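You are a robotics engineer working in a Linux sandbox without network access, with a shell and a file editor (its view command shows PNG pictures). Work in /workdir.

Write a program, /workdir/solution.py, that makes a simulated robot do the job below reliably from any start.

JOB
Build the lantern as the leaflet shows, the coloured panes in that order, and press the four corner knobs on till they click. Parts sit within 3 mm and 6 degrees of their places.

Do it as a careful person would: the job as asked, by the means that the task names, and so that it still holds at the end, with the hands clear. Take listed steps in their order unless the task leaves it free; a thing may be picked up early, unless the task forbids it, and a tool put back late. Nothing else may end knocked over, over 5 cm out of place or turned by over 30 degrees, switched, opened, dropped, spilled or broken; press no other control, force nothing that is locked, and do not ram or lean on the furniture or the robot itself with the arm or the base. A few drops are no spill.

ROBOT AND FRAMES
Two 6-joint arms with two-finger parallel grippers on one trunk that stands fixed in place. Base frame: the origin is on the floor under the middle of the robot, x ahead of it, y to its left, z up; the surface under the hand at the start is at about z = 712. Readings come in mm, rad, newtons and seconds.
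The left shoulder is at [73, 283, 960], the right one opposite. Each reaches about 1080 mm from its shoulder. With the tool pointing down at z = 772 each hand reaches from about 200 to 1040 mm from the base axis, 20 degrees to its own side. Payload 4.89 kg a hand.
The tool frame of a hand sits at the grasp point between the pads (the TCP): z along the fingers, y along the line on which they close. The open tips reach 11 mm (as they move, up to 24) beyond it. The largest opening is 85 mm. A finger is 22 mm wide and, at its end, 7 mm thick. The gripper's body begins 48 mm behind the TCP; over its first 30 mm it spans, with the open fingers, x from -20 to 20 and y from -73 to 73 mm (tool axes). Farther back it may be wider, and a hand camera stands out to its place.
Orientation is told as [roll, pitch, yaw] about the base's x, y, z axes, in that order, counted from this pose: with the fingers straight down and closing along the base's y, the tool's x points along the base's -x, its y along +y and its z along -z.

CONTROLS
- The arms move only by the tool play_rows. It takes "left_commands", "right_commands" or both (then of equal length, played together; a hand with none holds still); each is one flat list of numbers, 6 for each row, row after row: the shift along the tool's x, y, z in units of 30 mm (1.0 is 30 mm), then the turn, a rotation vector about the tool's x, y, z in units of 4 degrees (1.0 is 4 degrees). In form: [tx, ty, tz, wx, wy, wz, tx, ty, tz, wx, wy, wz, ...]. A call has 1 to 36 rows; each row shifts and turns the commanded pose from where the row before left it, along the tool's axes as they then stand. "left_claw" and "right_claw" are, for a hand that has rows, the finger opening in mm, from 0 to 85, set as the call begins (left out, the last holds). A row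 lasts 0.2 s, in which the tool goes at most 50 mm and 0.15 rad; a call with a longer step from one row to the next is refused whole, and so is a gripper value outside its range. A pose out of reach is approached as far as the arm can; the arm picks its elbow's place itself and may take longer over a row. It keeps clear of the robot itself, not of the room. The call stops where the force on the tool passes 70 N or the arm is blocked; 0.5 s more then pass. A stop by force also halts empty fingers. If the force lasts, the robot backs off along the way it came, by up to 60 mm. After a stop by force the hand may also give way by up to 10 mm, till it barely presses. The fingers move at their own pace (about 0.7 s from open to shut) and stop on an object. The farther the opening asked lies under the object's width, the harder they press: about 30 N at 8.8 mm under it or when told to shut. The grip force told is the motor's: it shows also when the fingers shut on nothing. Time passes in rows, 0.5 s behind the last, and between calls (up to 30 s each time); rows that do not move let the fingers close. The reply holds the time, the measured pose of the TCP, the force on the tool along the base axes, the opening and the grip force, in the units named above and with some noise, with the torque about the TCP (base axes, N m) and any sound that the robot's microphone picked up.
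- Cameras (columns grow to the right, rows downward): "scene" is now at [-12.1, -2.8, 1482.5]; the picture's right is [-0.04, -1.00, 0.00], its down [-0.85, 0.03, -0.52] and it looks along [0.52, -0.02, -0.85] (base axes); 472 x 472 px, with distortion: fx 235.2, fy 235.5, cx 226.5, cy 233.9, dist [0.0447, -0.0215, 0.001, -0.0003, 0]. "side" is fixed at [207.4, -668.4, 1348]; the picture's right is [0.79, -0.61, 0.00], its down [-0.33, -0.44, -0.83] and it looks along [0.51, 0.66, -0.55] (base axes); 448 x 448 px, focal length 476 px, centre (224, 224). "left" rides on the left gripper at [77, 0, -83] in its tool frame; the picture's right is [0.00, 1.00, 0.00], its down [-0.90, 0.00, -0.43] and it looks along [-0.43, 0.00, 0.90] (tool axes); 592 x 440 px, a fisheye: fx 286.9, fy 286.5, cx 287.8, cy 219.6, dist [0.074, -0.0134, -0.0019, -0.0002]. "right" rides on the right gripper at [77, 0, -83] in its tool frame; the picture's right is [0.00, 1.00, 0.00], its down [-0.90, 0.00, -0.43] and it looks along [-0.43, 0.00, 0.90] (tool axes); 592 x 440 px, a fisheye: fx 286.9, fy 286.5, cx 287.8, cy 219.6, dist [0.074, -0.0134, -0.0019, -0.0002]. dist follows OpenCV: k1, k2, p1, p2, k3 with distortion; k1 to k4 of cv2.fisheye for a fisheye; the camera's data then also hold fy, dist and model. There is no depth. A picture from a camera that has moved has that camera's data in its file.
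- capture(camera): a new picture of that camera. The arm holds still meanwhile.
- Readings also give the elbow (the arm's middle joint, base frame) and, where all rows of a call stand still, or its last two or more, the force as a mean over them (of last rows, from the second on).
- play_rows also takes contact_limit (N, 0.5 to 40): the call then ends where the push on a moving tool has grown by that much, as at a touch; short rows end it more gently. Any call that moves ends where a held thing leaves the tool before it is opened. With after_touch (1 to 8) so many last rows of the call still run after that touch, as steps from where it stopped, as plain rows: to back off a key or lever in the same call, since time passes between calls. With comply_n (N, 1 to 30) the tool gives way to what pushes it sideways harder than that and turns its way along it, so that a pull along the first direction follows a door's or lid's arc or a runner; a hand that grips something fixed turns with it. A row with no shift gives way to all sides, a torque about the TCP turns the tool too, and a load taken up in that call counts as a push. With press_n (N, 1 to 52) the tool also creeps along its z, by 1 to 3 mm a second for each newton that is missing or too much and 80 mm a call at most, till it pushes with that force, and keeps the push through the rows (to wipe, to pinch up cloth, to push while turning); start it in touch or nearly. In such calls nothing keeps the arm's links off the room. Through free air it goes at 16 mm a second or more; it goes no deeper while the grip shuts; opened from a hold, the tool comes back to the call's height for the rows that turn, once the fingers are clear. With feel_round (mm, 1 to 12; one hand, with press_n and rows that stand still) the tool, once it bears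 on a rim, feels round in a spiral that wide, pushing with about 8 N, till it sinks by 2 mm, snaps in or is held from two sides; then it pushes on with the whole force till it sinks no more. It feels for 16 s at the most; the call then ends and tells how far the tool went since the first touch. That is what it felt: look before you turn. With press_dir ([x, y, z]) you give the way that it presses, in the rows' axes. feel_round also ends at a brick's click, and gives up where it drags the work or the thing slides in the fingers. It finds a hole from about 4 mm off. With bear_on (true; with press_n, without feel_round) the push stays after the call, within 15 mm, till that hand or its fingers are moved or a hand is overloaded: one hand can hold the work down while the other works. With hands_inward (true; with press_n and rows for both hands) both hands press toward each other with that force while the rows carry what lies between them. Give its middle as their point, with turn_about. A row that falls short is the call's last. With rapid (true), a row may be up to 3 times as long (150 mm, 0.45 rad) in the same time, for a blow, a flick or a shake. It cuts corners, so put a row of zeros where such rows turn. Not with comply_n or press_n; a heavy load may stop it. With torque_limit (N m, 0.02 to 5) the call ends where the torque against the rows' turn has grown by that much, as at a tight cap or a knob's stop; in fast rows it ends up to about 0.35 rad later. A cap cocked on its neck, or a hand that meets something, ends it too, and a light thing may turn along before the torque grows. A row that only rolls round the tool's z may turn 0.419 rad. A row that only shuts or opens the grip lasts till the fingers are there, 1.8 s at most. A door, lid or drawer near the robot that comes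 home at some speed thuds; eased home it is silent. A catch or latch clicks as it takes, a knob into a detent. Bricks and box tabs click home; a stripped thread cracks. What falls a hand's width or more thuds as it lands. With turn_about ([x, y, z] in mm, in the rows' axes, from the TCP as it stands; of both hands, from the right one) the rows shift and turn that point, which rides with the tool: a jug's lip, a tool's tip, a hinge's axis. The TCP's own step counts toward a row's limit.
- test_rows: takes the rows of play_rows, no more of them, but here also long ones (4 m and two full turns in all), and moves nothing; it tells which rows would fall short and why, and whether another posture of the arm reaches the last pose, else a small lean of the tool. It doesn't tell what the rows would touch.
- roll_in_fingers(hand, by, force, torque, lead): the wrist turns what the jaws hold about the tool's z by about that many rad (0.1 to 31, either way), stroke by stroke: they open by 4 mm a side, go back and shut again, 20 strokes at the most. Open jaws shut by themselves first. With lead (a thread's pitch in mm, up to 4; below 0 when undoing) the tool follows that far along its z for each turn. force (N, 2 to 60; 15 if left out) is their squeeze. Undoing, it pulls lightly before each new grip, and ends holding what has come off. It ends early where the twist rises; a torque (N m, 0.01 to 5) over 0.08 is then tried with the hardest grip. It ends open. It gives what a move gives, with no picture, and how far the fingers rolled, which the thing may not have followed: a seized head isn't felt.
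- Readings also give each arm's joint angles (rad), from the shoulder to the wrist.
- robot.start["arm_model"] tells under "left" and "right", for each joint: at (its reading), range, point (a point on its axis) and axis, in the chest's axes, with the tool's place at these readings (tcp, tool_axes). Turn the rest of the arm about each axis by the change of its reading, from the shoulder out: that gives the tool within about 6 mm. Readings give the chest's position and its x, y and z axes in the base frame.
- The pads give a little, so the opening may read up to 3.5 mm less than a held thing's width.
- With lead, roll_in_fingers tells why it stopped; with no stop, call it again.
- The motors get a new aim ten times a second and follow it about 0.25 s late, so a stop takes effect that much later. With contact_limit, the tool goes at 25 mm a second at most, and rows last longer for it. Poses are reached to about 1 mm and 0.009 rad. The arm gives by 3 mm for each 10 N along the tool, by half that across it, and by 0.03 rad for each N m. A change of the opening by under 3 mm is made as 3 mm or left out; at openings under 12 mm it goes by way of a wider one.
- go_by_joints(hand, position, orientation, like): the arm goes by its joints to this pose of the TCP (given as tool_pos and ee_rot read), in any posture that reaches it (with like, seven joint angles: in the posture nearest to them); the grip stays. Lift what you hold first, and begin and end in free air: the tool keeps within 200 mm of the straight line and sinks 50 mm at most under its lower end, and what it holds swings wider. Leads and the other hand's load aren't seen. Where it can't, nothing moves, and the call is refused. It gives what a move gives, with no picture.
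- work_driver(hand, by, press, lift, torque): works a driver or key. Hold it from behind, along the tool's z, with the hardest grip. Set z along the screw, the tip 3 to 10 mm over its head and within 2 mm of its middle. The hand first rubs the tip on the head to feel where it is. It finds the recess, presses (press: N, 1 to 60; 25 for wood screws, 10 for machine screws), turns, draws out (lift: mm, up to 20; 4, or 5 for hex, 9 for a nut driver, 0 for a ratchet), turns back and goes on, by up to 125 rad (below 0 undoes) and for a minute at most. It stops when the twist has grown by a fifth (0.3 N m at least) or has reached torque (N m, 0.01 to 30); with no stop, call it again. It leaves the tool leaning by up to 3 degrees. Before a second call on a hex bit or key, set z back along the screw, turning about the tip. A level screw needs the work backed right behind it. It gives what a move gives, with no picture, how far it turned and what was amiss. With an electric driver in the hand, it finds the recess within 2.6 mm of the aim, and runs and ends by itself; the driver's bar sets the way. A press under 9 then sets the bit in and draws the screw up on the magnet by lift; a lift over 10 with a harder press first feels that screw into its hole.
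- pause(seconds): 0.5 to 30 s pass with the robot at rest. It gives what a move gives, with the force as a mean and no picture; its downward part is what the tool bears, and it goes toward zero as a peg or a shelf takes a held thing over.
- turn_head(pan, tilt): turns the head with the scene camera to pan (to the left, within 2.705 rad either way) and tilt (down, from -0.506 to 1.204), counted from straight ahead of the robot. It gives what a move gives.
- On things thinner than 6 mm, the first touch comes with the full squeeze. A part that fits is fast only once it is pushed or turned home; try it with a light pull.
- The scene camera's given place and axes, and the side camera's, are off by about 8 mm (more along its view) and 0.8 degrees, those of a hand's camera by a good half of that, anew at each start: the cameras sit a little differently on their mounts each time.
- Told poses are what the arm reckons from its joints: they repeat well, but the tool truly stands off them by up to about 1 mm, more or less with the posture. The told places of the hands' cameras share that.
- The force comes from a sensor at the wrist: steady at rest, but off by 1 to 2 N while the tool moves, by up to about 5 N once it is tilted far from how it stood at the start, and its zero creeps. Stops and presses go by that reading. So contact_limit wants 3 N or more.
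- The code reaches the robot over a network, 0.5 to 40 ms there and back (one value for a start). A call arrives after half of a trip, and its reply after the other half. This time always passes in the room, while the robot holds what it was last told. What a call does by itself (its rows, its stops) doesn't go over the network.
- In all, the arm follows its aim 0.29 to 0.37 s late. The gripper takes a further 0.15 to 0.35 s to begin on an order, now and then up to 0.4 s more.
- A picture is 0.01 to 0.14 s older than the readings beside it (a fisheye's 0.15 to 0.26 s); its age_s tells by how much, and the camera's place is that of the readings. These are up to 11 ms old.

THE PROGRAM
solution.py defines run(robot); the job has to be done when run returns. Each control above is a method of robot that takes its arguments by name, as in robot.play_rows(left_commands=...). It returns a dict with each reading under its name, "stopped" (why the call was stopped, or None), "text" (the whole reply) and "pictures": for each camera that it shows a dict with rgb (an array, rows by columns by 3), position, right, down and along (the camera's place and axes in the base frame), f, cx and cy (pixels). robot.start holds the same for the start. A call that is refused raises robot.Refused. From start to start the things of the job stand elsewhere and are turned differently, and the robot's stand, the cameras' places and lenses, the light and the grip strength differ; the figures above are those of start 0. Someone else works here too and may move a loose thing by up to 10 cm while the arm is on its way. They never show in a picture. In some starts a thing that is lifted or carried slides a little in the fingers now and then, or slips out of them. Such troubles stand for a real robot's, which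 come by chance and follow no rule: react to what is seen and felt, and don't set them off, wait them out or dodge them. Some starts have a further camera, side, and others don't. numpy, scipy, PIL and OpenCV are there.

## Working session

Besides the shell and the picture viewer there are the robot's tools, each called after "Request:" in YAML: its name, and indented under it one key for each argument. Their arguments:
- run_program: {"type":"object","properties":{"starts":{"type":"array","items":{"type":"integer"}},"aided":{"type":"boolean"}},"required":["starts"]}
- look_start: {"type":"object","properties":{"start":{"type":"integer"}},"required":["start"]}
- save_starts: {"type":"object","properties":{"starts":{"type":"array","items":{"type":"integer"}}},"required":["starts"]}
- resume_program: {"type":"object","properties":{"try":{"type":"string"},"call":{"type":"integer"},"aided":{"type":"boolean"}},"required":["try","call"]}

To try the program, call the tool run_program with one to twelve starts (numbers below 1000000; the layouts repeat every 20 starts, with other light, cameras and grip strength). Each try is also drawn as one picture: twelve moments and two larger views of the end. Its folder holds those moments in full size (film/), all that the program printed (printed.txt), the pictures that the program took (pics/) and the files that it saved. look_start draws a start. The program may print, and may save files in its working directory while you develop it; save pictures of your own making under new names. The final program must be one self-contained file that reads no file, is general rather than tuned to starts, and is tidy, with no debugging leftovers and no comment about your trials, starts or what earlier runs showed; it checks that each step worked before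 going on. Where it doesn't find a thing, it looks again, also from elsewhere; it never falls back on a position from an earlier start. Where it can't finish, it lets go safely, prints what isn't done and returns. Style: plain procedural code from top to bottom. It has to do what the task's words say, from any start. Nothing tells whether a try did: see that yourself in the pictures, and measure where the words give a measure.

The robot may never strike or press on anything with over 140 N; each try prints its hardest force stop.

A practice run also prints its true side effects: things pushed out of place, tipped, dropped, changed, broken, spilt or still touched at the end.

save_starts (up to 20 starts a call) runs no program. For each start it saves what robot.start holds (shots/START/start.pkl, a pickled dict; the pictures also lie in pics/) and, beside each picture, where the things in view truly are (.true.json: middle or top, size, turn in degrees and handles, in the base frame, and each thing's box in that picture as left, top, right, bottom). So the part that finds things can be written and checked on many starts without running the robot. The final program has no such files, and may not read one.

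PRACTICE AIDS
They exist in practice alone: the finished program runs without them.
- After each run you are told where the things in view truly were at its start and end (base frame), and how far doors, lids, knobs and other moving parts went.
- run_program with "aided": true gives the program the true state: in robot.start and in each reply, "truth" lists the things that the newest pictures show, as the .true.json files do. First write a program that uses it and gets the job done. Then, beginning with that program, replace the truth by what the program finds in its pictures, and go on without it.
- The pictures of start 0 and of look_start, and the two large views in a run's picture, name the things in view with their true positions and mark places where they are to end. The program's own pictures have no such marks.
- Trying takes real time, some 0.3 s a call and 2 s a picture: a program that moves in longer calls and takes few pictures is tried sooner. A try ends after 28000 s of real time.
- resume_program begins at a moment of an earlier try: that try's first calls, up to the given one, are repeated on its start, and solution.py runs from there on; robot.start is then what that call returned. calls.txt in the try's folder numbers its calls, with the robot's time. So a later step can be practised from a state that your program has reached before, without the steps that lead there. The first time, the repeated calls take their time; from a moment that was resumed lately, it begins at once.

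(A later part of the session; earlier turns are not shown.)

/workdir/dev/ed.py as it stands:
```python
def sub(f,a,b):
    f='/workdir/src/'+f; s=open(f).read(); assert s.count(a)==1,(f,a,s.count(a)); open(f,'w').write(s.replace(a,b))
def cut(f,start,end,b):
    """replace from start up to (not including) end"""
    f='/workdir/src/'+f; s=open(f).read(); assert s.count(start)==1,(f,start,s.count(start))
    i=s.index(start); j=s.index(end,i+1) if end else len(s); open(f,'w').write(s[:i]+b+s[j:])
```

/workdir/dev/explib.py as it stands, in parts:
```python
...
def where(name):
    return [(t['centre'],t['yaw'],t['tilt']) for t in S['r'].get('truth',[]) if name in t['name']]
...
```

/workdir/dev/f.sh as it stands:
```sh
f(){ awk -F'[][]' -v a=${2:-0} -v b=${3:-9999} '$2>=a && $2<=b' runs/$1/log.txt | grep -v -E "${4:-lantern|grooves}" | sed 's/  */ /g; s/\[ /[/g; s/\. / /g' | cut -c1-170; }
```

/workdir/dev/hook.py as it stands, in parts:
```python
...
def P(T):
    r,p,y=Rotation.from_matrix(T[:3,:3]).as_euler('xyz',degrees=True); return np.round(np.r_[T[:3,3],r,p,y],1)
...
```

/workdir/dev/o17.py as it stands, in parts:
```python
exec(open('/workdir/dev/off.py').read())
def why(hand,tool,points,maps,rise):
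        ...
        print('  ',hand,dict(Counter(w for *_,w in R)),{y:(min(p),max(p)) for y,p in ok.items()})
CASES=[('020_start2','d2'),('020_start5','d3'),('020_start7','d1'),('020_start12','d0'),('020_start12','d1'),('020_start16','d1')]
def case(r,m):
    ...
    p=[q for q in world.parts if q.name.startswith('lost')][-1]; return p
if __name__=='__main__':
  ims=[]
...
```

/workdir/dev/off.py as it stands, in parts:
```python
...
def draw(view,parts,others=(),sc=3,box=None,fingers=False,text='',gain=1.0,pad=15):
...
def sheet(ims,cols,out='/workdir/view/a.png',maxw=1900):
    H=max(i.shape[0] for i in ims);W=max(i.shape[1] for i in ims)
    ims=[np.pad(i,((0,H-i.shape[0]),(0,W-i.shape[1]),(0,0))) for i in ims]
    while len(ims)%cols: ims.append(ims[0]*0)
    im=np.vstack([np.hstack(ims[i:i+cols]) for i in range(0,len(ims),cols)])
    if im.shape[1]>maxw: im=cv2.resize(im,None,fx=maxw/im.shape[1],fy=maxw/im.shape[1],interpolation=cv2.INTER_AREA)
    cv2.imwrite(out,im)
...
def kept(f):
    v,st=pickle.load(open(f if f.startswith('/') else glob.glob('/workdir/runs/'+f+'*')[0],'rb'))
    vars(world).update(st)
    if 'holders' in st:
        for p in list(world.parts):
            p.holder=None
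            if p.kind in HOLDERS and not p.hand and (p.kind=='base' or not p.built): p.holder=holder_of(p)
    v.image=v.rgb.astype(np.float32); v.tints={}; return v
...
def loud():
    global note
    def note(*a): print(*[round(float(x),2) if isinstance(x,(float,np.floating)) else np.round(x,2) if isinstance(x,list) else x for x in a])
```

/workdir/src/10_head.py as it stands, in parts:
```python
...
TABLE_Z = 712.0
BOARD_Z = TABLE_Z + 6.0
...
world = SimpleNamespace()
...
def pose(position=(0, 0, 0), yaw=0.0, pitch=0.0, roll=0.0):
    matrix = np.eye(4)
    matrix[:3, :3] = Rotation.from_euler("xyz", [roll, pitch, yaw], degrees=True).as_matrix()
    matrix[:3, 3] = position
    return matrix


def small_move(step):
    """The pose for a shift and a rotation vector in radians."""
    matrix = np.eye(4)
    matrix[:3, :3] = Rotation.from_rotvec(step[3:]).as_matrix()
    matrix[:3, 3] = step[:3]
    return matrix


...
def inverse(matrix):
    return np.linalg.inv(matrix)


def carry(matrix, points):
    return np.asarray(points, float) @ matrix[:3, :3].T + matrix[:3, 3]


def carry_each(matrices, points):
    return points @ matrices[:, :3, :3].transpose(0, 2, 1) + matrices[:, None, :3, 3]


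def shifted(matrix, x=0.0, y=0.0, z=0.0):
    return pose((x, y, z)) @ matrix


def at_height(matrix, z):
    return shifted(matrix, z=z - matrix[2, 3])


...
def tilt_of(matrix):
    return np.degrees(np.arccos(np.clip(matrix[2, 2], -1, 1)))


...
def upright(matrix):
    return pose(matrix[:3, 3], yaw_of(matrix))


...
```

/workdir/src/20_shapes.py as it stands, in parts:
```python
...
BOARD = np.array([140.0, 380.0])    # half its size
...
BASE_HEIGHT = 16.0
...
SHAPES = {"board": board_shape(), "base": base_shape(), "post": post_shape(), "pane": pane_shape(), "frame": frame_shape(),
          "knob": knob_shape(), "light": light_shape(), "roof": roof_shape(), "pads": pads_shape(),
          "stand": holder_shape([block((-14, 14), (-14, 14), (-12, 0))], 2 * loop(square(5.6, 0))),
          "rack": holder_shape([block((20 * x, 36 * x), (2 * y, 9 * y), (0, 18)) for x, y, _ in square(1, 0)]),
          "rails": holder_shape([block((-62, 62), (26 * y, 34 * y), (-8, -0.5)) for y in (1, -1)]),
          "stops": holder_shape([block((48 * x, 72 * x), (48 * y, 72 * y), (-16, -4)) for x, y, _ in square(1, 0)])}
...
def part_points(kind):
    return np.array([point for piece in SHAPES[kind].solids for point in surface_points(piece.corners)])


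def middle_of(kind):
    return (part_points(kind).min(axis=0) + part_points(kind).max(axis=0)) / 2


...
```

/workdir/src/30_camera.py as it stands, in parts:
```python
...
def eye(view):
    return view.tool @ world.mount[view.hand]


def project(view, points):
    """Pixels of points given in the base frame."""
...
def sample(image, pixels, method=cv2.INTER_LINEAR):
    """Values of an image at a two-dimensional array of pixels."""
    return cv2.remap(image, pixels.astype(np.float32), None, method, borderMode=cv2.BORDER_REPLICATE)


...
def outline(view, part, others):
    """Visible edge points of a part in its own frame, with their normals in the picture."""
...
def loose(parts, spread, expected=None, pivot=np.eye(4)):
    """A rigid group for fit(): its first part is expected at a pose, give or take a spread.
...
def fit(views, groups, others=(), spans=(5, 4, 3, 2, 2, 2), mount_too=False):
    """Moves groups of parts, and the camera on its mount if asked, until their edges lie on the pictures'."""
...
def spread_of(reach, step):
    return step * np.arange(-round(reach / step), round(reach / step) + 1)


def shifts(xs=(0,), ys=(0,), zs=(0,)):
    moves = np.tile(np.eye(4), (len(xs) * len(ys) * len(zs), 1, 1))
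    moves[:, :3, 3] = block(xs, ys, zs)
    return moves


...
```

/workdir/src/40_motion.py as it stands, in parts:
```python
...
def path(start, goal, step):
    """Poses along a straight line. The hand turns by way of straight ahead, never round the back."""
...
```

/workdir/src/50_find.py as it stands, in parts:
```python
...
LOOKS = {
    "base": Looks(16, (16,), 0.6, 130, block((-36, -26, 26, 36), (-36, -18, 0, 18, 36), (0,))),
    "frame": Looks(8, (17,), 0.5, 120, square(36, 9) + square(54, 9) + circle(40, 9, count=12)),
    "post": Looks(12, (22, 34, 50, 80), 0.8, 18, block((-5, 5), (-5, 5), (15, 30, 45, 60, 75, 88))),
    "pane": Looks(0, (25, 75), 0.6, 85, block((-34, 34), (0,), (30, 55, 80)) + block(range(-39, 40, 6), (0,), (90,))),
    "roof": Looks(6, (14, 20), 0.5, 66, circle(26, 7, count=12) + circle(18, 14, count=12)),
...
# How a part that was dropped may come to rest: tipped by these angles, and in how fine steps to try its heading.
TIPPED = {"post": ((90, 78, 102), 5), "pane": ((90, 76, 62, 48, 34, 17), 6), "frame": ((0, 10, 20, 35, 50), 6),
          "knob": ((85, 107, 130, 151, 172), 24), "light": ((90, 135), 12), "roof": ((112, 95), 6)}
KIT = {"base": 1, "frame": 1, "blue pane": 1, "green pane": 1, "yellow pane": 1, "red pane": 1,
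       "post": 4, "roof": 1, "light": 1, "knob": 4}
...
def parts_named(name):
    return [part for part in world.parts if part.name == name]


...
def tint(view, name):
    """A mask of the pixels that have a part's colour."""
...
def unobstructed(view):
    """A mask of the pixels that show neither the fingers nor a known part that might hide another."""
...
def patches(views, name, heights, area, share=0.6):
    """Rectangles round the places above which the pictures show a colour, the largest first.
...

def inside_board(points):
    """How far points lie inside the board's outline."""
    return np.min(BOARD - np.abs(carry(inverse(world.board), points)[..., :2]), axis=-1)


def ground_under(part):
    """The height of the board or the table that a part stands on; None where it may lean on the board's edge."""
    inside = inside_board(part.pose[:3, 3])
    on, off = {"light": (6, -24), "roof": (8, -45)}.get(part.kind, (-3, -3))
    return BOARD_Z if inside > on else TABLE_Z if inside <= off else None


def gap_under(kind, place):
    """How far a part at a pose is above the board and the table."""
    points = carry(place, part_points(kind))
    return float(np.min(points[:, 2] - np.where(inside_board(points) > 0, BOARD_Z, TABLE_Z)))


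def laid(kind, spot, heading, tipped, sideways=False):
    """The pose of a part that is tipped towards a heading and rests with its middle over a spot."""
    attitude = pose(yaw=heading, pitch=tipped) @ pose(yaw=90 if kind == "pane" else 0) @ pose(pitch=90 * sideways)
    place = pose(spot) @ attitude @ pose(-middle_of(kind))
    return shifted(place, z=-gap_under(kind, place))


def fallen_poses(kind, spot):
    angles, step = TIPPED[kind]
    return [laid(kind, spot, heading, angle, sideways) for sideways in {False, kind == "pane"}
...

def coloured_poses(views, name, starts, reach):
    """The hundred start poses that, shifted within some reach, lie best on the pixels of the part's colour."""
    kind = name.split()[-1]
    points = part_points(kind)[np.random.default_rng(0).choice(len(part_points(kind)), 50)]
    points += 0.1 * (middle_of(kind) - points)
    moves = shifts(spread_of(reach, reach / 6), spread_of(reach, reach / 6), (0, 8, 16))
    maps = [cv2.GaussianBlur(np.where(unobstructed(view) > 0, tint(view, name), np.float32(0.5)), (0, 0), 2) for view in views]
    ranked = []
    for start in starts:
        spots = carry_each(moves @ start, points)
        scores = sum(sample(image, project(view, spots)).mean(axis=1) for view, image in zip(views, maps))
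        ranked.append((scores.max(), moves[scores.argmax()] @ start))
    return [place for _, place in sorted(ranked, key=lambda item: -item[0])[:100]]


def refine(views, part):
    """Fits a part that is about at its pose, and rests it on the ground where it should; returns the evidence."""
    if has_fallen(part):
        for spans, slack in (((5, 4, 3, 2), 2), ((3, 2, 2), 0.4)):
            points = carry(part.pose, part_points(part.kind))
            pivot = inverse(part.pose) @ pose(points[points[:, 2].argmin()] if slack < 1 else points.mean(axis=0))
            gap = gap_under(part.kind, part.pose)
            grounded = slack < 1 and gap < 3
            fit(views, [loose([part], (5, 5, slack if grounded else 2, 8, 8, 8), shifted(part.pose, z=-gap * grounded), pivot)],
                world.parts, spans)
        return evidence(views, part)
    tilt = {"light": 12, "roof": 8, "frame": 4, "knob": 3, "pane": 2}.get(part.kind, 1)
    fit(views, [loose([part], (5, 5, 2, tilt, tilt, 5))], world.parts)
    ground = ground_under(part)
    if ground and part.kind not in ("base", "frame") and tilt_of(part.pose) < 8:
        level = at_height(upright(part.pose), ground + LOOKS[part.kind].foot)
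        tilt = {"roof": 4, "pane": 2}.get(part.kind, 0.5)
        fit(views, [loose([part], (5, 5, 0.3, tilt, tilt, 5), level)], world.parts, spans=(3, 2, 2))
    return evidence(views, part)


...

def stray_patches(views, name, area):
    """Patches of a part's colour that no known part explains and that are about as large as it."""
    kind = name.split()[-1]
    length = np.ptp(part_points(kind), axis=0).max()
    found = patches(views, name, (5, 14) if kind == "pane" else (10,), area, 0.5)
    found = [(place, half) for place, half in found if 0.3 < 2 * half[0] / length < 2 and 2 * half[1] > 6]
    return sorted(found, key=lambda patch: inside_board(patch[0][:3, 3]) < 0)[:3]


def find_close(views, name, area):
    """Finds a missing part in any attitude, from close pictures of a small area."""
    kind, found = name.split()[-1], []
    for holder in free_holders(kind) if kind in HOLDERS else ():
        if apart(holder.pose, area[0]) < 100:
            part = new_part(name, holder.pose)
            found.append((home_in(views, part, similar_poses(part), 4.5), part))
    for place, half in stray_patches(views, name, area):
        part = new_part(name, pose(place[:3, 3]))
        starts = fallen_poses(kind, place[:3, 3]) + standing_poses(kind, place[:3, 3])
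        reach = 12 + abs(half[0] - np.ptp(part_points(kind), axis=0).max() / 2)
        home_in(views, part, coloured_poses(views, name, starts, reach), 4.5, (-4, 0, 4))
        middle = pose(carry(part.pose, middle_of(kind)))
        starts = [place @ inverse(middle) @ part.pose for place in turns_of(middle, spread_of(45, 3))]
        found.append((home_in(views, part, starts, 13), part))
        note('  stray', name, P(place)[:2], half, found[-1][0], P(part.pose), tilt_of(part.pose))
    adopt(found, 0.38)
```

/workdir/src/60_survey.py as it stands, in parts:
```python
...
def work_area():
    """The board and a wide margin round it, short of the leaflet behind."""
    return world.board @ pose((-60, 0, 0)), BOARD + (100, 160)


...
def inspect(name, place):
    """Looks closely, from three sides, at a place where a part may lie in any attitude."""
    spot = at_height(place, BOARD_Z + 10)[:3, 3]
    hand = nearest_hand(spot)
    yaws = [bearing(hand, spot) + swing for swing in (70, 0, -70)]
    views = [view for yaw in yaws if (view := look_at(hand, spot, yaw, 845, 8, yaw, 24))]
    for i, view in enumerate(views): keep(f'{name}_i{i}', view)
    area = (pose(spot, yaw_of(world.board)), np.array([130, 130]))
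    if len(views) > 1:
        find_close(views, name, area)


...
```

```bash
cd /workdir && . dev/f.sh; X="lantern|grooves|found|stray|straddle|EST|MARK"; g(){ echo "== $1"; f $1 $2 $3 "$X" | cut -c1-112; }; g 020_start12 205 327; g 020_start13 47 277
```

```text
== 020_start12
[212] TRUE green pane [711.0, -240.0, 734.0] -91.0 70
[212] relay green pane [534.4 -445.5 719.5 90 0 180 ]
[212] take green pane right 13.4 [732.2 -240.2 754 -0.2 -10 -0.8] -> [534.4 -373.4 736.6 -0 9.5 90 ]
[215] loose green pane 0.88 [668.5 -239.1 718.8 71.1 0.6 89 ] 71.13
[218] loose green pane 0.87 [668.6 -239.6 718.5 70.6 -1 89.7] 70.65
[226] gripped 85.3 26.1 [-0.02 0.35 2.05] -1.17 -4.65
[231] down [0 2.55 3.16] [0 -0.1 1.1]
[240] TRUE green pane [534.0, -398.0, 719.0] -1.0 90
[240] take green pane right 29.9 [534.1 -368.5 734.6 0.4 50 88.9] -> [713.7 -269.3 792.1 0 -39.9 -0.2]
[243] loose green pane 0.83 [532.1 -442 718.5 90.1 1.2 178.9] 90.07
[246] loose green pane 0.83 [532.4 -442.2 718.1 89.6 -0.6 178.7] 89.59
[254] gripped 84.8 28.8 [2.8 -1.27 8.72] 1.09 -0.59
[259] held green pane 0.35 [0.41, 0.47] [-2.16 0.27 -1.27 -0.28 8.07 0.02]
[261] held green pane 0.24 [0.24, 0.19] [-1.56 0.27 2.52 -0.21 8.06 -0.02]
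[261] LOST green pane 84.8
[270] TRUE green pane [712.0, -274.0, 737.0] -90.0 90
[270] relay green pane [534.4 -445.5 719.5 90 0 180 ]
[270] take green pane right 9.7 [733.9 -273.7 748.1 -0.8 0 -0.4] -> [534.4 -377.4 735.5 -0 0.2 90 ]
[273] loose green pane 0.8 [666 -273.5 735.5 89 -0.1 89.7] 89.01
[276] loose green pane 0.79 [666 -273.5 735.8 89.2 -0.1 89.6] 89.22
[284] gripped 84.8 27.5 [-1.21 10.34 4.88] -0.55 -5.12
[289] down [-1.11 0.91 3.28] [0.4 0.1 0.6]
[298] TRUE green pane [534.0, -400.0, 719.0] 0.0 90
[298] take green pane right 29.5 [533.2 -372.4 734.5 0.5 45 89.8] -> [717.6 -273.3 790.2 -0 -45.1 -0.2]
[301] loose green pane 0.91 [532.5 -444.5 718 89.5 0.8 179.8] 89.55
[304] loose green pane 0.9 [532.3 -444.5 718.6 89.8 0.2 179.7] 89.79
[312] gripped 84.8 25.5 [1.78 0.08 6.55] 0.5 -1.5
[317] held green pane 0.58 [0.56, 0.58] [-0.07 0.27 0.59 -1.08 4.31 -0.01]
[319] held green pane 0.38 [0.38, 0.31] [0.17 0.24 0.77 -1.44 4.29 0.25]
[323] probe [-1 -1] True [-0.32 -0.19 -4.82] [2.3 0 2 ] [0.07 -0.19 0.17]
[325] seated False [-0.27 -0.51 0.42] [2.5 -0.2 2.2]
[327] RESULT up green pane
[327] take roof left 0.1 [518.3 -117.9 773.7 0 0 -52.8] -> [518.3 -117.9 873.7 0 0 -52.8]
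== 020_start13
[129] TRUE post [752.0, 215.0, 737.0] -121.0 82
[129] NOWAY post [789 188 726.8 9.4 75.9 153.7]
[138] TRUE post [707.0, 245.0, 729.0] -10.0 96
[138] take post left 30.5 [703.4 282.2 738.8 -4.7 49.9 83.9] -> [825.4 197.7 813.6 0 -48.8 -89.9]
[141] loose post 0.56 [702.8 197.7 732.8 -136.3 80.6 -49.4] 96.77
[144] loose post 0.51 [702.7 197.6 732.7 -133.7 80.3 -46.9] 96.66
[148] gripped 17.9 39.1 [0.38 -0.37 2.09] 0.54 0.36
[154] held post 0.69 [0.69, 0.66] [0.38 0.02 0.45 -0.06 -0.07 0.03]
[156] held post 0.7 [0.7, 0.67] [0.3 0.04 0.53 -0.04 -0.03 0 ]
[160] probe [-1 -1] False [0.03 -1.04 -0.24] [1.3 -0.4 2.5] [0.48 -0.49 -0.01]
[163] probe [0 1] False [-0.54 0.94 -0.26] [0.8 0.2 3.1] [0.63 -0.09 -0.01]
[166] probe [1 -1] False [0.56 -0.16 -0.06] [1.2 -0.3 2.4] [0.63 -0.09 -0.01]
[169] probe [0 1] False [0.56 1.04 -0.36] [0.7 -0.5 1.9] [0.63 -0.09 -0.01]
[172] probe [-1 -1] False [-0.14 0.33 -0.48] [0.7 -0.1 3 ] [0.63 -0.03 -0.01]
[175] probe [0 -1] False [-0.44 -0.66 -0.16] [0.9 -0.4 2.4] [0.63 -0.09 -0.01]
[178] probe [1 -1] False [1.06 -1.86 -0.46] [0.4 -0.9 2.8] [0.63 -0.09 -0.01]
[184] held post 0.67 [0.67, 0.64] [0.42 0.03 0.46 -0.1 0.18 -0.03]
[186] held post 0.69 [0.69, 0.66] [0.56 0.04 0.37 -0.14 0.44 -0.04]
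[189] probe [0 0] False [0.55 -0.15 0.56] [1.1 -0.4 2.9] [0.54 -0.14 0.24]
[192] probe [-1 0] False [-0.5 -0.67 0.24] [1.1 -0.2 3 ] [0.51 -0.08 0.25]
[195] probe [1 1] False [0.97 0.42 0.35] [1.3 -0.4 2.7] [0.5 -0.42 0.2 ]
[198] probe [-1 0] False [-0.02 1.28 0.39] [1.2 -0.1 2.5] [0.58 0.09 0.17]
[201] probe [0 -1] False [-0.1 0.48 0.29] [0.9 -0.2 2.6] [0.58 0.09 0.22]
[204] probe [0 -2] False [-0.5 -1.52 0.29] [0.5 -1.2 2.8] [0.58 0.09 0.22]
[207] probe [1 0] False [0.4 -1.72 0.39] [0.9 -0.6 2.9] [0.58 0.09 0.22]
[213] held post 0.67 [0.67, 0.66] [0.33 0.03 0.53 -0.21 0.32 -0.06]
[215] held post 0.68 [0.68, 0.65] [0.13 0.05 0.67 -0.22 0.22 -0.09]
[219] probe [-1 1] False [0.85 0.67 0.51] [1 -1.1 2.8] [0.52 -0.23 0.34]
[222] probe [-1 -1] False [-0.28 -0.73 0.81] [0.8 -0.6 2.3] [0.56 -0.23 0.38]
[225] probe [0 1] False [0.15 0.57 0.61] [1.1 -0.1 2 ] [0.52 -0.23 0.34]
[228] probe [0 -1] False [-0.15 -0.33 0.61] [1 -0.3 3 ] [0.52 -0.23 0.34]
[231] probe [0 2] False [0.25 1.87 0.71] [0.7 -0.1 2.9] [0.52 -0.23 0.34]
[234] probe [0 -3] False [-0.35 -1.33 0.51] [1 -0.1 2.7] [0.52 -0.23 0.34]
[237] probe [0 2] False [0.05 0.77 0.71] [1.3 -0.7 2.6] [0.52 -0.23 0.34]
[243] down [1.71 -0.47 1.12] [0.5 -0.2 -0.1]
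[252] TRUE post [650.0, 23.0, 727.0] 165.0 90
[252] take post left 21.9 [650.2 -13 744 1.1 45 -89.3] -> [824.7 195.6 813.1 0 -45 -90.2]
[255] loose post 0.87 [650.6 71.8 726.7 -66 89.4 -155.9] 89.76
[258] loose post 0.89 [650.7 71.7 726.9 -89.6 89.7 -179.5] 90.0
[262] gripped 17.9 38.4 [1.09 -0.89 0.55] 0.09 -0.83
[267] held post 0.8 [0.8, 0.72] [0.44 -0.01 0.25 0.07 -0.01 -0 ]
[269] held post 0.82 [0.82, 0.74] [0.3 -0.06 0.46 0.15 -0.04 -0.08]
[273] probe [-1 0] True [0.51 0.71 -4.85] [0.9 -0.9 1.5] [0.61 0.06 0.24]
[275] seated False [0.11 0.61 1.65] [0.5 -0.2 2 ]
[277] RESULT up post
[277] take knob right 2.1 [829.3 -38 744.8 0 0 1 ] -> [829.3 -38 844.8 0 0 1 ]
```

```bash
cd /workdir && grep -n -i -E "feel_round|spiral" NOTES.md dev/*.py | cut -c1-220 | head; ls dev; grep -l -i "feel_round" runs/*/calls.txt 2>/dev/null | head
```

```text
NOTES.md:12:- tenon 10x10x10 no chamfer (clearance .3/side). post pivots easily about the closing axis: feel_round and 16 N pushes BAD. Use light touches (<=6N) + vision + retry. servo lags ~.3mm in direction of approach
dev/exp5.py:30:        r=move(h,[x,y,826],still=3,press_n=12,feel_round=4); print(r['text'].split('\n')[-1]); print(where('post'))
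build.sh
col1.py
col2.py
corr0_left.npy
corr0_right.npy
devlib.py
droptest.py
ed.py
exp1.py
exp2.py
exp20.py
exp3.py
exp4.py
exp5.py
exp6.py
exp7.py
exp8.py
explib.py
f.sh
hook.py
mont.py
mounts.pkl
mounts2.pkl
o1.py
o10.py
o11.py
o12.py
o13.py
o14.py
o15.py
o16.py
o17.py
o2.py
o3.py
o4.py
o5.py
o6.py
o7.py
o8.py
o9.py
off.py
resume.sh
sum.py
t1.py
t2.py
t3.py
t4.py
t5.py
vis.py
```

```bash
cd /workdir && cat > /tmp/e.py <<'E'
exec(open('/workdir/dev/ed.py').read())
cut('50_find.py','def inside_board(','def laid(','''def inside_board(points):
    """How far points lie inside the board's outline."""
    return np.min(BOARD - np.abs(carry(inverse(world.board), points)[..., :2]), axis=-1)


def ground_at(points):
    """The height of the table, the board or the lantern's base under some points."""
    on_base = sum(np.abs(carry(inverse(base.pose), points)[..., :2]).max(axis=-1) < 65 for base in parts_named("base"))
    return np.where(inside_board(points) > 0, BOARD_Z, TABLE_Z) + BASE_HEIGHT * on_base


def ground_under(part):
    """The height that an upright part stands at; None where it may lean on the board's edge."""
    on, off = {"light": (6, -24), "roof": (8, -45)}.get(part.kind, (0, -3))
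    inside = inside_board(part.pose[:3, 3])
    if off < inside <= on:
        return BOARD_Z if on == 0 else None
    return float(ground_at(part.pose[:3, 3]))


def gap_under(kind, place):
    """How far a part at a pose is above the ground."""
    points = carry(place, part_points(kind))
    return float(np.min(points[:, 2] - ground_at(points)))


''')
cut('50_find.py','def coloured_poses(','def refine(','''def coloured_poses(views, name, starts, reach):
    """Poses that lie well on the pixels of a part's colour: shifted start poses, and others bred from the best of these."""
    kind, random = name.split()[-1], np.random.default_rng(0)
    middle = pose(middle_of(kind))
    points = random.choice(SHAPES[kind].points, 50)
    points += 0.08 * (middle_of(kind) - points)
    maps = [cv2.GaussianBlur(np.where(unobstructed(view) > 0, tint(view, name), np.float32(0.5)), (0, 0), 2) for view in views]

    def best_of(places, count):
        spots = carry_each(places, points)
        scores = sum(sample(image, project(view, spots)).mean(axis=1) for view, image in zip(views, maps))
        return places[np.argsort(-scores)[:count]]

    moves = shifts(spread_of(reach, reach / 6), spread_of(reach, reach / 6), (0, 8, 16))
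    best = bred = best_of(np.vstack([best_of(moves @ start, 1) for start in starts]), 80)
    if kind == "knob":
        return list(best)
    for scale in (1.2, 1, 0.8, 0.6, 0.4, 0.3):
        changes = np.array([small_move(scale * random.normal(size=6) * (5, 5, 5, 0.15, 0.15, 0.15)) for _ in range(100)])
        trials = (bred @ middle)[:, None] @ changes @ inverse(middle)
        bred = best_of(np.vstack([best_of(np.vstack([family, [parent]]), 2) for parent, family in zip(bred, trials)]), 60)
    return [*best, *bred[:40]]


''')
sub('50_find.py','''            fit(views, [loose([part], (5, 5, slack if grounded else 2, 8, 8, 8), shifted(part.pose, z=-gap * grounded), pivot)],
                world.parts, spans)
''','''            tilt = 0.3 if part.kind == "knob" else 8
            spread = (5, 5, slack if grounded else 2, tilt, tilt, 8)
            fit(views, [loose([part], spread, shifted(part.pose, z=-gap * grounded), pivot)], world.parts, spans)
''')
sub('50_find.py','"knob": ((85, 107, 130, 151, 172), 24)','"knob": ((86, 107, 151, 175), 12)')
sub('50_find.py','''    if ground and part.kind not in ("base", "frame") and tilt_of(part.pose) < 8:
        level = at_height(upright(part.pose), ground + LOOKS[part.kind].foot)
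''','''    level = at_height(upright(part.pose), (ground or 0) + LOOKS[part.kind].foot)
    if part.kind not in ("base", "frame") and tilt_of(part.pose) < 8 and abs(level[2, 3] - part.pose[2, 3]) < 7.5:
''')
sub('50_find.py','''    ground = ground_under(part)
    level = at_height(upright(part.pose), (ground or 0) + LOOKS''','''    level = at_height(upright(part.pose), (ground_under(part) or 0) + LOOKS''')
E
python3 /tmp/e.py; cat > dev/o18.py <<'E'
exec(open('/workdir/dev/off.py').read()); loud()
import warnings; warnings.simplefilter('ignore')
def inspections(run,name,a,b):
    for f in sorted(glob.glob(f'/workdir/runs/{run}/k*_{name.replace(" ","_")}_i0.pkl')):
        if a<=int(os.path.basename(f)[1:4])<=b: yield sorted(glob.glob(f[:-5]+'*'))
def redo(fs,name):
    vs=[kept(f) for f in fs]
    # the spot looked at: where the view rays meet
    A=np.zeros((3,3));b=np.zeros(3)
    for v in vs:
        d=v.tool[:3,:3]@(-np.sin(np.radians(24)),0,np.cos(np.radians(24))); M=np.eye(3)-np.outer(d,d); A+=M; b+=M@eye(v)[:3,3]
    spot=np.linalg.solve(A,b)
    n=len(world.parts); t=time.time(); find_close(vs,name,(pose(spot),np.array([130,130]))); print(fs[0][14:],spot,round(time.time()-t),len(world.parts)-n)
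    return vs,(world.parts[-1] if len(world.parts)>n else None),spot
if __name__=='__main__':
  ims=[]
  for run,name,a,b in (('020_start5','green pane',335,342),('020_start2','green pane',328,356),('020_start7','green pane',189,200),('020_start13','post',47,80)):
    for fs in inspections(run,name,a,b):
        vs,p,spot=redo(fs,name)
        for v in vs:
            c=project(v,spot); ims.append(draw(v,[p] if p else [],world.parts,sc=1,box=[c[0]-150,c[1]-150,c[0]+150,c[1]+130],text=fs[0][23:35]))
  sheet(ims,6)
E
python3 dev/o18.py 2>&1 | cut -c1-150
```

```text
  stray green pane [ 837.08 -267.32] [65.4  43.16] 0.74 [ 791.94 -312.69  753.49   90.66   56.04  153.38] 90.37
found green pane 0.74 [ 791.94 -312.69  753.49   90.66   56.04  153.38]
020_start5/k341_green_pane_i0.pkl [ 773.08 -344.32  727.24] 10 1
  stray green pane [ 796.04 -366.75] [50.22 11.51] 0.35 [ 794.63 -353.32  731.47    8.74   23.58  -86.52] 25.06
020_start2/k335_green_pane_i0.pkl [ 784.61 -292.12  725.42] 10 0
  stray green pane [ 700.06 -251.09] [49.63 38.12] 0.67 [ 732.22 -256.92  734.81   54.31    0.09  -89.16] 54.31
found green pane 0.67 [ 732.22 -256.92  734.81   54.31    0.09  -89.16]
020_start7/k196_green_pane_i0.pkl [ 726.63 -254.52  726.92] 9 1
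  stray post [764.09 160.97] [40.23 25.56] 0.17 [ 744.93  107.59  758.02 -175.27   77.19 -113.41] 102.76
  stray post [920.01 184.4 ] [40.35 17.1 ] 0.02 [934.78 195.19 721.57 -93.22  84.59 126.18] 90.3
  stray post [795.52 244.9 ] [33.38 18.45] 0.12 [ 812.83  257.55  730.22  -36.91   60.34 -157.54] 66.69
020_start13/k058_post_i0.pkl [811.21 190.8  728.54] 22 0
020_start13/k079_post_i0.pkl [ 757.78 -149.54  728.06] 0 0
```

View /workdir/view/a.png

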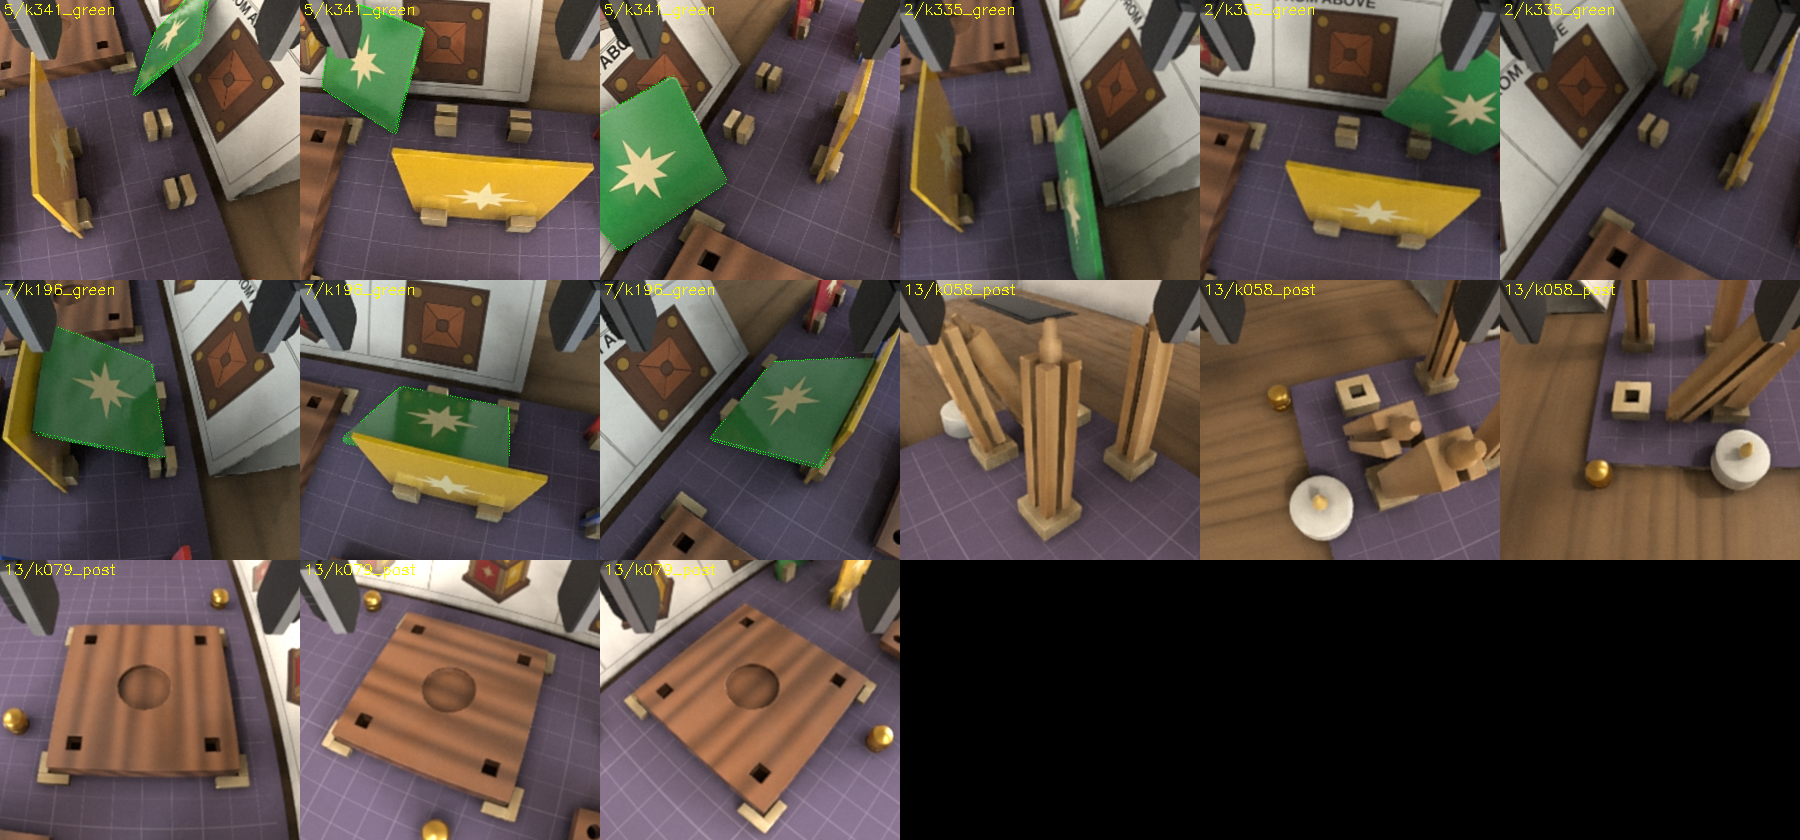

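```bash
cd /workdir && cat > /tmp/e.py <<'E'
exec(open('/workdir/dev/ed.py').read())
sub('50_find.py','"post": ((90, 78, 102), 5)','"post": ((90, 78, 102, 55, 35, 18), 6)')
cut('50_find.py','def stray_patches(','def find_close(','''def stray_patches(views, name, area):
    """Patches of a part's colour that no known part explains and that are about as large as it."""
    kind, chosen = name.split()[-1], []
    length = np.ptp(part_points(kind), axis=0).max()
    for height in (10, 45) if kind in ("post", "pane") else (10,):
        found = [(shifted(place, z=height), half) for place, half in patches(views, name, (height,), area, 0.5)
                 if 0.15 < 2 * half[0] / length < 2 and 2 * half[1] > 5]
        chosen += sorted(found, key=lambda patch: inside_board(patch[0][:3, 3]) < 0)[:3 if height == 10 else 2]
    return sorted(chosen, key=lambda patch: inside_board(patch[0][:3, 3]) < 0)


''')
sub('50_find.py','''        reach = 12 + abs(half[0] - np.ptp(part_points(kind), axis=0).max() / 2)
''','''        reach = 12 + abs(half[0] - np.ptp(part_points(kind), axis=0).max() / 2)
        if max(found, default=(0,), key=lambda item: item[0])[0] > 0.6 and KIT[name] - len(parts_named(name)) == 1:
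            break
''')
sub('60_survey.py','spot = at_height(place, BOARD_Z + 10)[:3, 3]','spot = at_height(place, np.clip(place[2, 3], BOARD_Z + 10, BOARD_Z + 30))[:3, 3]')
E
python3 /tmp/e.py; cat > /tmp/o.py <<'E'
__name__='x'; exec(open('/workdir/dev/o18.py').read())
ims=[]
for run,name,a,b in (('020_start2','green pane',328,356),('020_start13','post',47,60),('020_start13','post',85,100)):
    for fs in inspections(run,name,a,b):
        vs,p,spot=redo(fs,name)
        for v in vs:
            c=project(v,spot); ims.append(draw(v,[p] if p else [],world.parts,sc=1,box=[c[0]-150,c[1]-150,c[0]+150,c[1]+130],text=fs[0][23:35]))
for run,name in (('020_start2','green pane'),('020_start13','post')):
    for f in sorted(glob.glob(f'/workdir/runs/{run}/k*_{name.replace(" ","_")}_o0.pkl'))[:3]:
        vs=[kept(g) for g in sorted(glob.glob(f[:-5]+'*'))]
        print(f[14:],[(P(p)[:3].round().tolist(),h.round().tolist()) for p,h in stray_patches(vs,name,work_area())])
sheet(ims,6)
E
python3 /tmp/o.py 2>&1 | cut -c1-250
```

```text
  stray green pane [ 795.78 -366.77] [52.16 11.19] 0.46 [ 803.16 -356.91  730.83   11.39   23.67  -91.63] 26.12
  stray green pane [ 784.12 -367.94] [50.45 15.61] 0.47 [ 803.11 -356.91  730.84   11.36   23.67  -91.68] 26.11
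found green pane 0.47 [ 803.11 -356.91  730.84   11.36   23.67  -91.68]
020_start2/k335_green_pane_i0.pkl [ 784.61 -292.12  725.42] 21 1
  stray post [764.09 160.97] [40.23 25.56] 0.3 [ 788.26  191.38  733.48   -4.39   34.71 -174.24] 34.95
  stray post [739.18 165.65] [32.57 13.85] 0.26 [ 788.46  194.16  733.27    2.2    34.72 -153.29] 34.78
  stray post [772.57 183.24] [33.62  9.07] 0.3 [ 788.24  191.39  733.49   -4.48   34.7  -174.36] 34.95
  stray post [920.01 184.4 ] [40.35 17.1 ] 0.01 [ 931.96  195.73  724.79 -120.48   84.87  100.99] 92.6
  stray post [795.52 244.9 ] [33.38 18.45] 0.13 [ 809.11  255.    732.63  -49.02   56.35 -170.11] 68.7
020_start13/k058_post_i0.pkl [811.21 190.8  728.54] 46 0
  stray post [780.54 184.21] [17.87 13.03] 0.2 [ 754.88  100.29  750.02 -171.35   80.7  -103.34] 99.19
  stray post [774.31 186.06] [15. 13.] 0.21 [ 734.58  122.14  775.44 -127.11   56.83  -69.08] 109.28
  stray post [735.31 181.06] [10.  4.] 0.18 [744.09 113.52 736.47 -95.4   86.51 -34.98] 90.33
  stray post [832.11 401.92] [31.51 21.62] 0.11 [826.82 462.13 720.5   93.43  85.78   6.13] 90.25
  stray post [857.69 334.43] [33.35 23.7 ] 0.1 [ 831.34  314.75  723.34  123.41   87.69 -147.12] 91.27
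020_start13/k089_post_i0.pkl [814.31 302.06 725.89] 43 0
  stray post [787.95 188.1 ] [12.  8.] 0.37 [ 752.41  177.71  733.15    1.4    16.64 -179.22] 16.7
  stray post [782.31 181.52] [18.72 13.13] 0.3 [ 747.31  181.46  732.95    6.32    9.85 -146.28] 11.69
  stray post [749.22 153.51] [13.96  5.53] 0.32 [ 754.44  176.59  733.95   11.09   12.26 -147.25] 16.47
  stray post [873.95  90.1 ] [13.07  5.02] 0.01 [833.8  114.05 730.11   0.24   0.06  43.01] 0.25
020_start13/k097_post_i0.pkl [872.95 149.1  730.09] 33 0
020_start2/k345_green_pane_o0.pkl [([793.0, -388.0, 763.0], [70.0, 38.0])]
020_start2/k356_green_pane_o0.pkl [([805.0, -406.0, 728.0], [72.0, 30.0]), ([791.0, -380.0, 763.0], [63.0, 28.0])]
020_start2/k375_green_pane_o0.pkl [([805.0, -388.0, 763.0], [74.0, 47.0]), ([746.0, -321.0, 763.0], [9.0, 4.0]), ([810.0, -408.0, 728.0], [82.0, 34.0])]
020_start13/k070_post_o0.pkl [([758.0, -150.0, 728.0], [19.0, 15.0]), ([730.0, -104.0, 728.0], [14.0, 11.0]), ([772.0, 180.0, 763.0], [14.0, 6.0]), ([812.0, 303.0, 728.0], [77.0, 73.0]), ([796.0, 296.0, 763.0], [96.0, 67.0])]
020_start13/k108_post_o0.pkl [([779.0, 204.0, 728.0], [21.0, 9.0]), ([739.0, 199.0, 728.0], [11.0, 7.0]), ([771.0, 194.0, 763.0], [18.0, 12.0]), ([849.0, 205.0, 763.0], [13.0, 11.0]), ([874.0, 147.0, 728.0], [81.0, 20.0])]
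```

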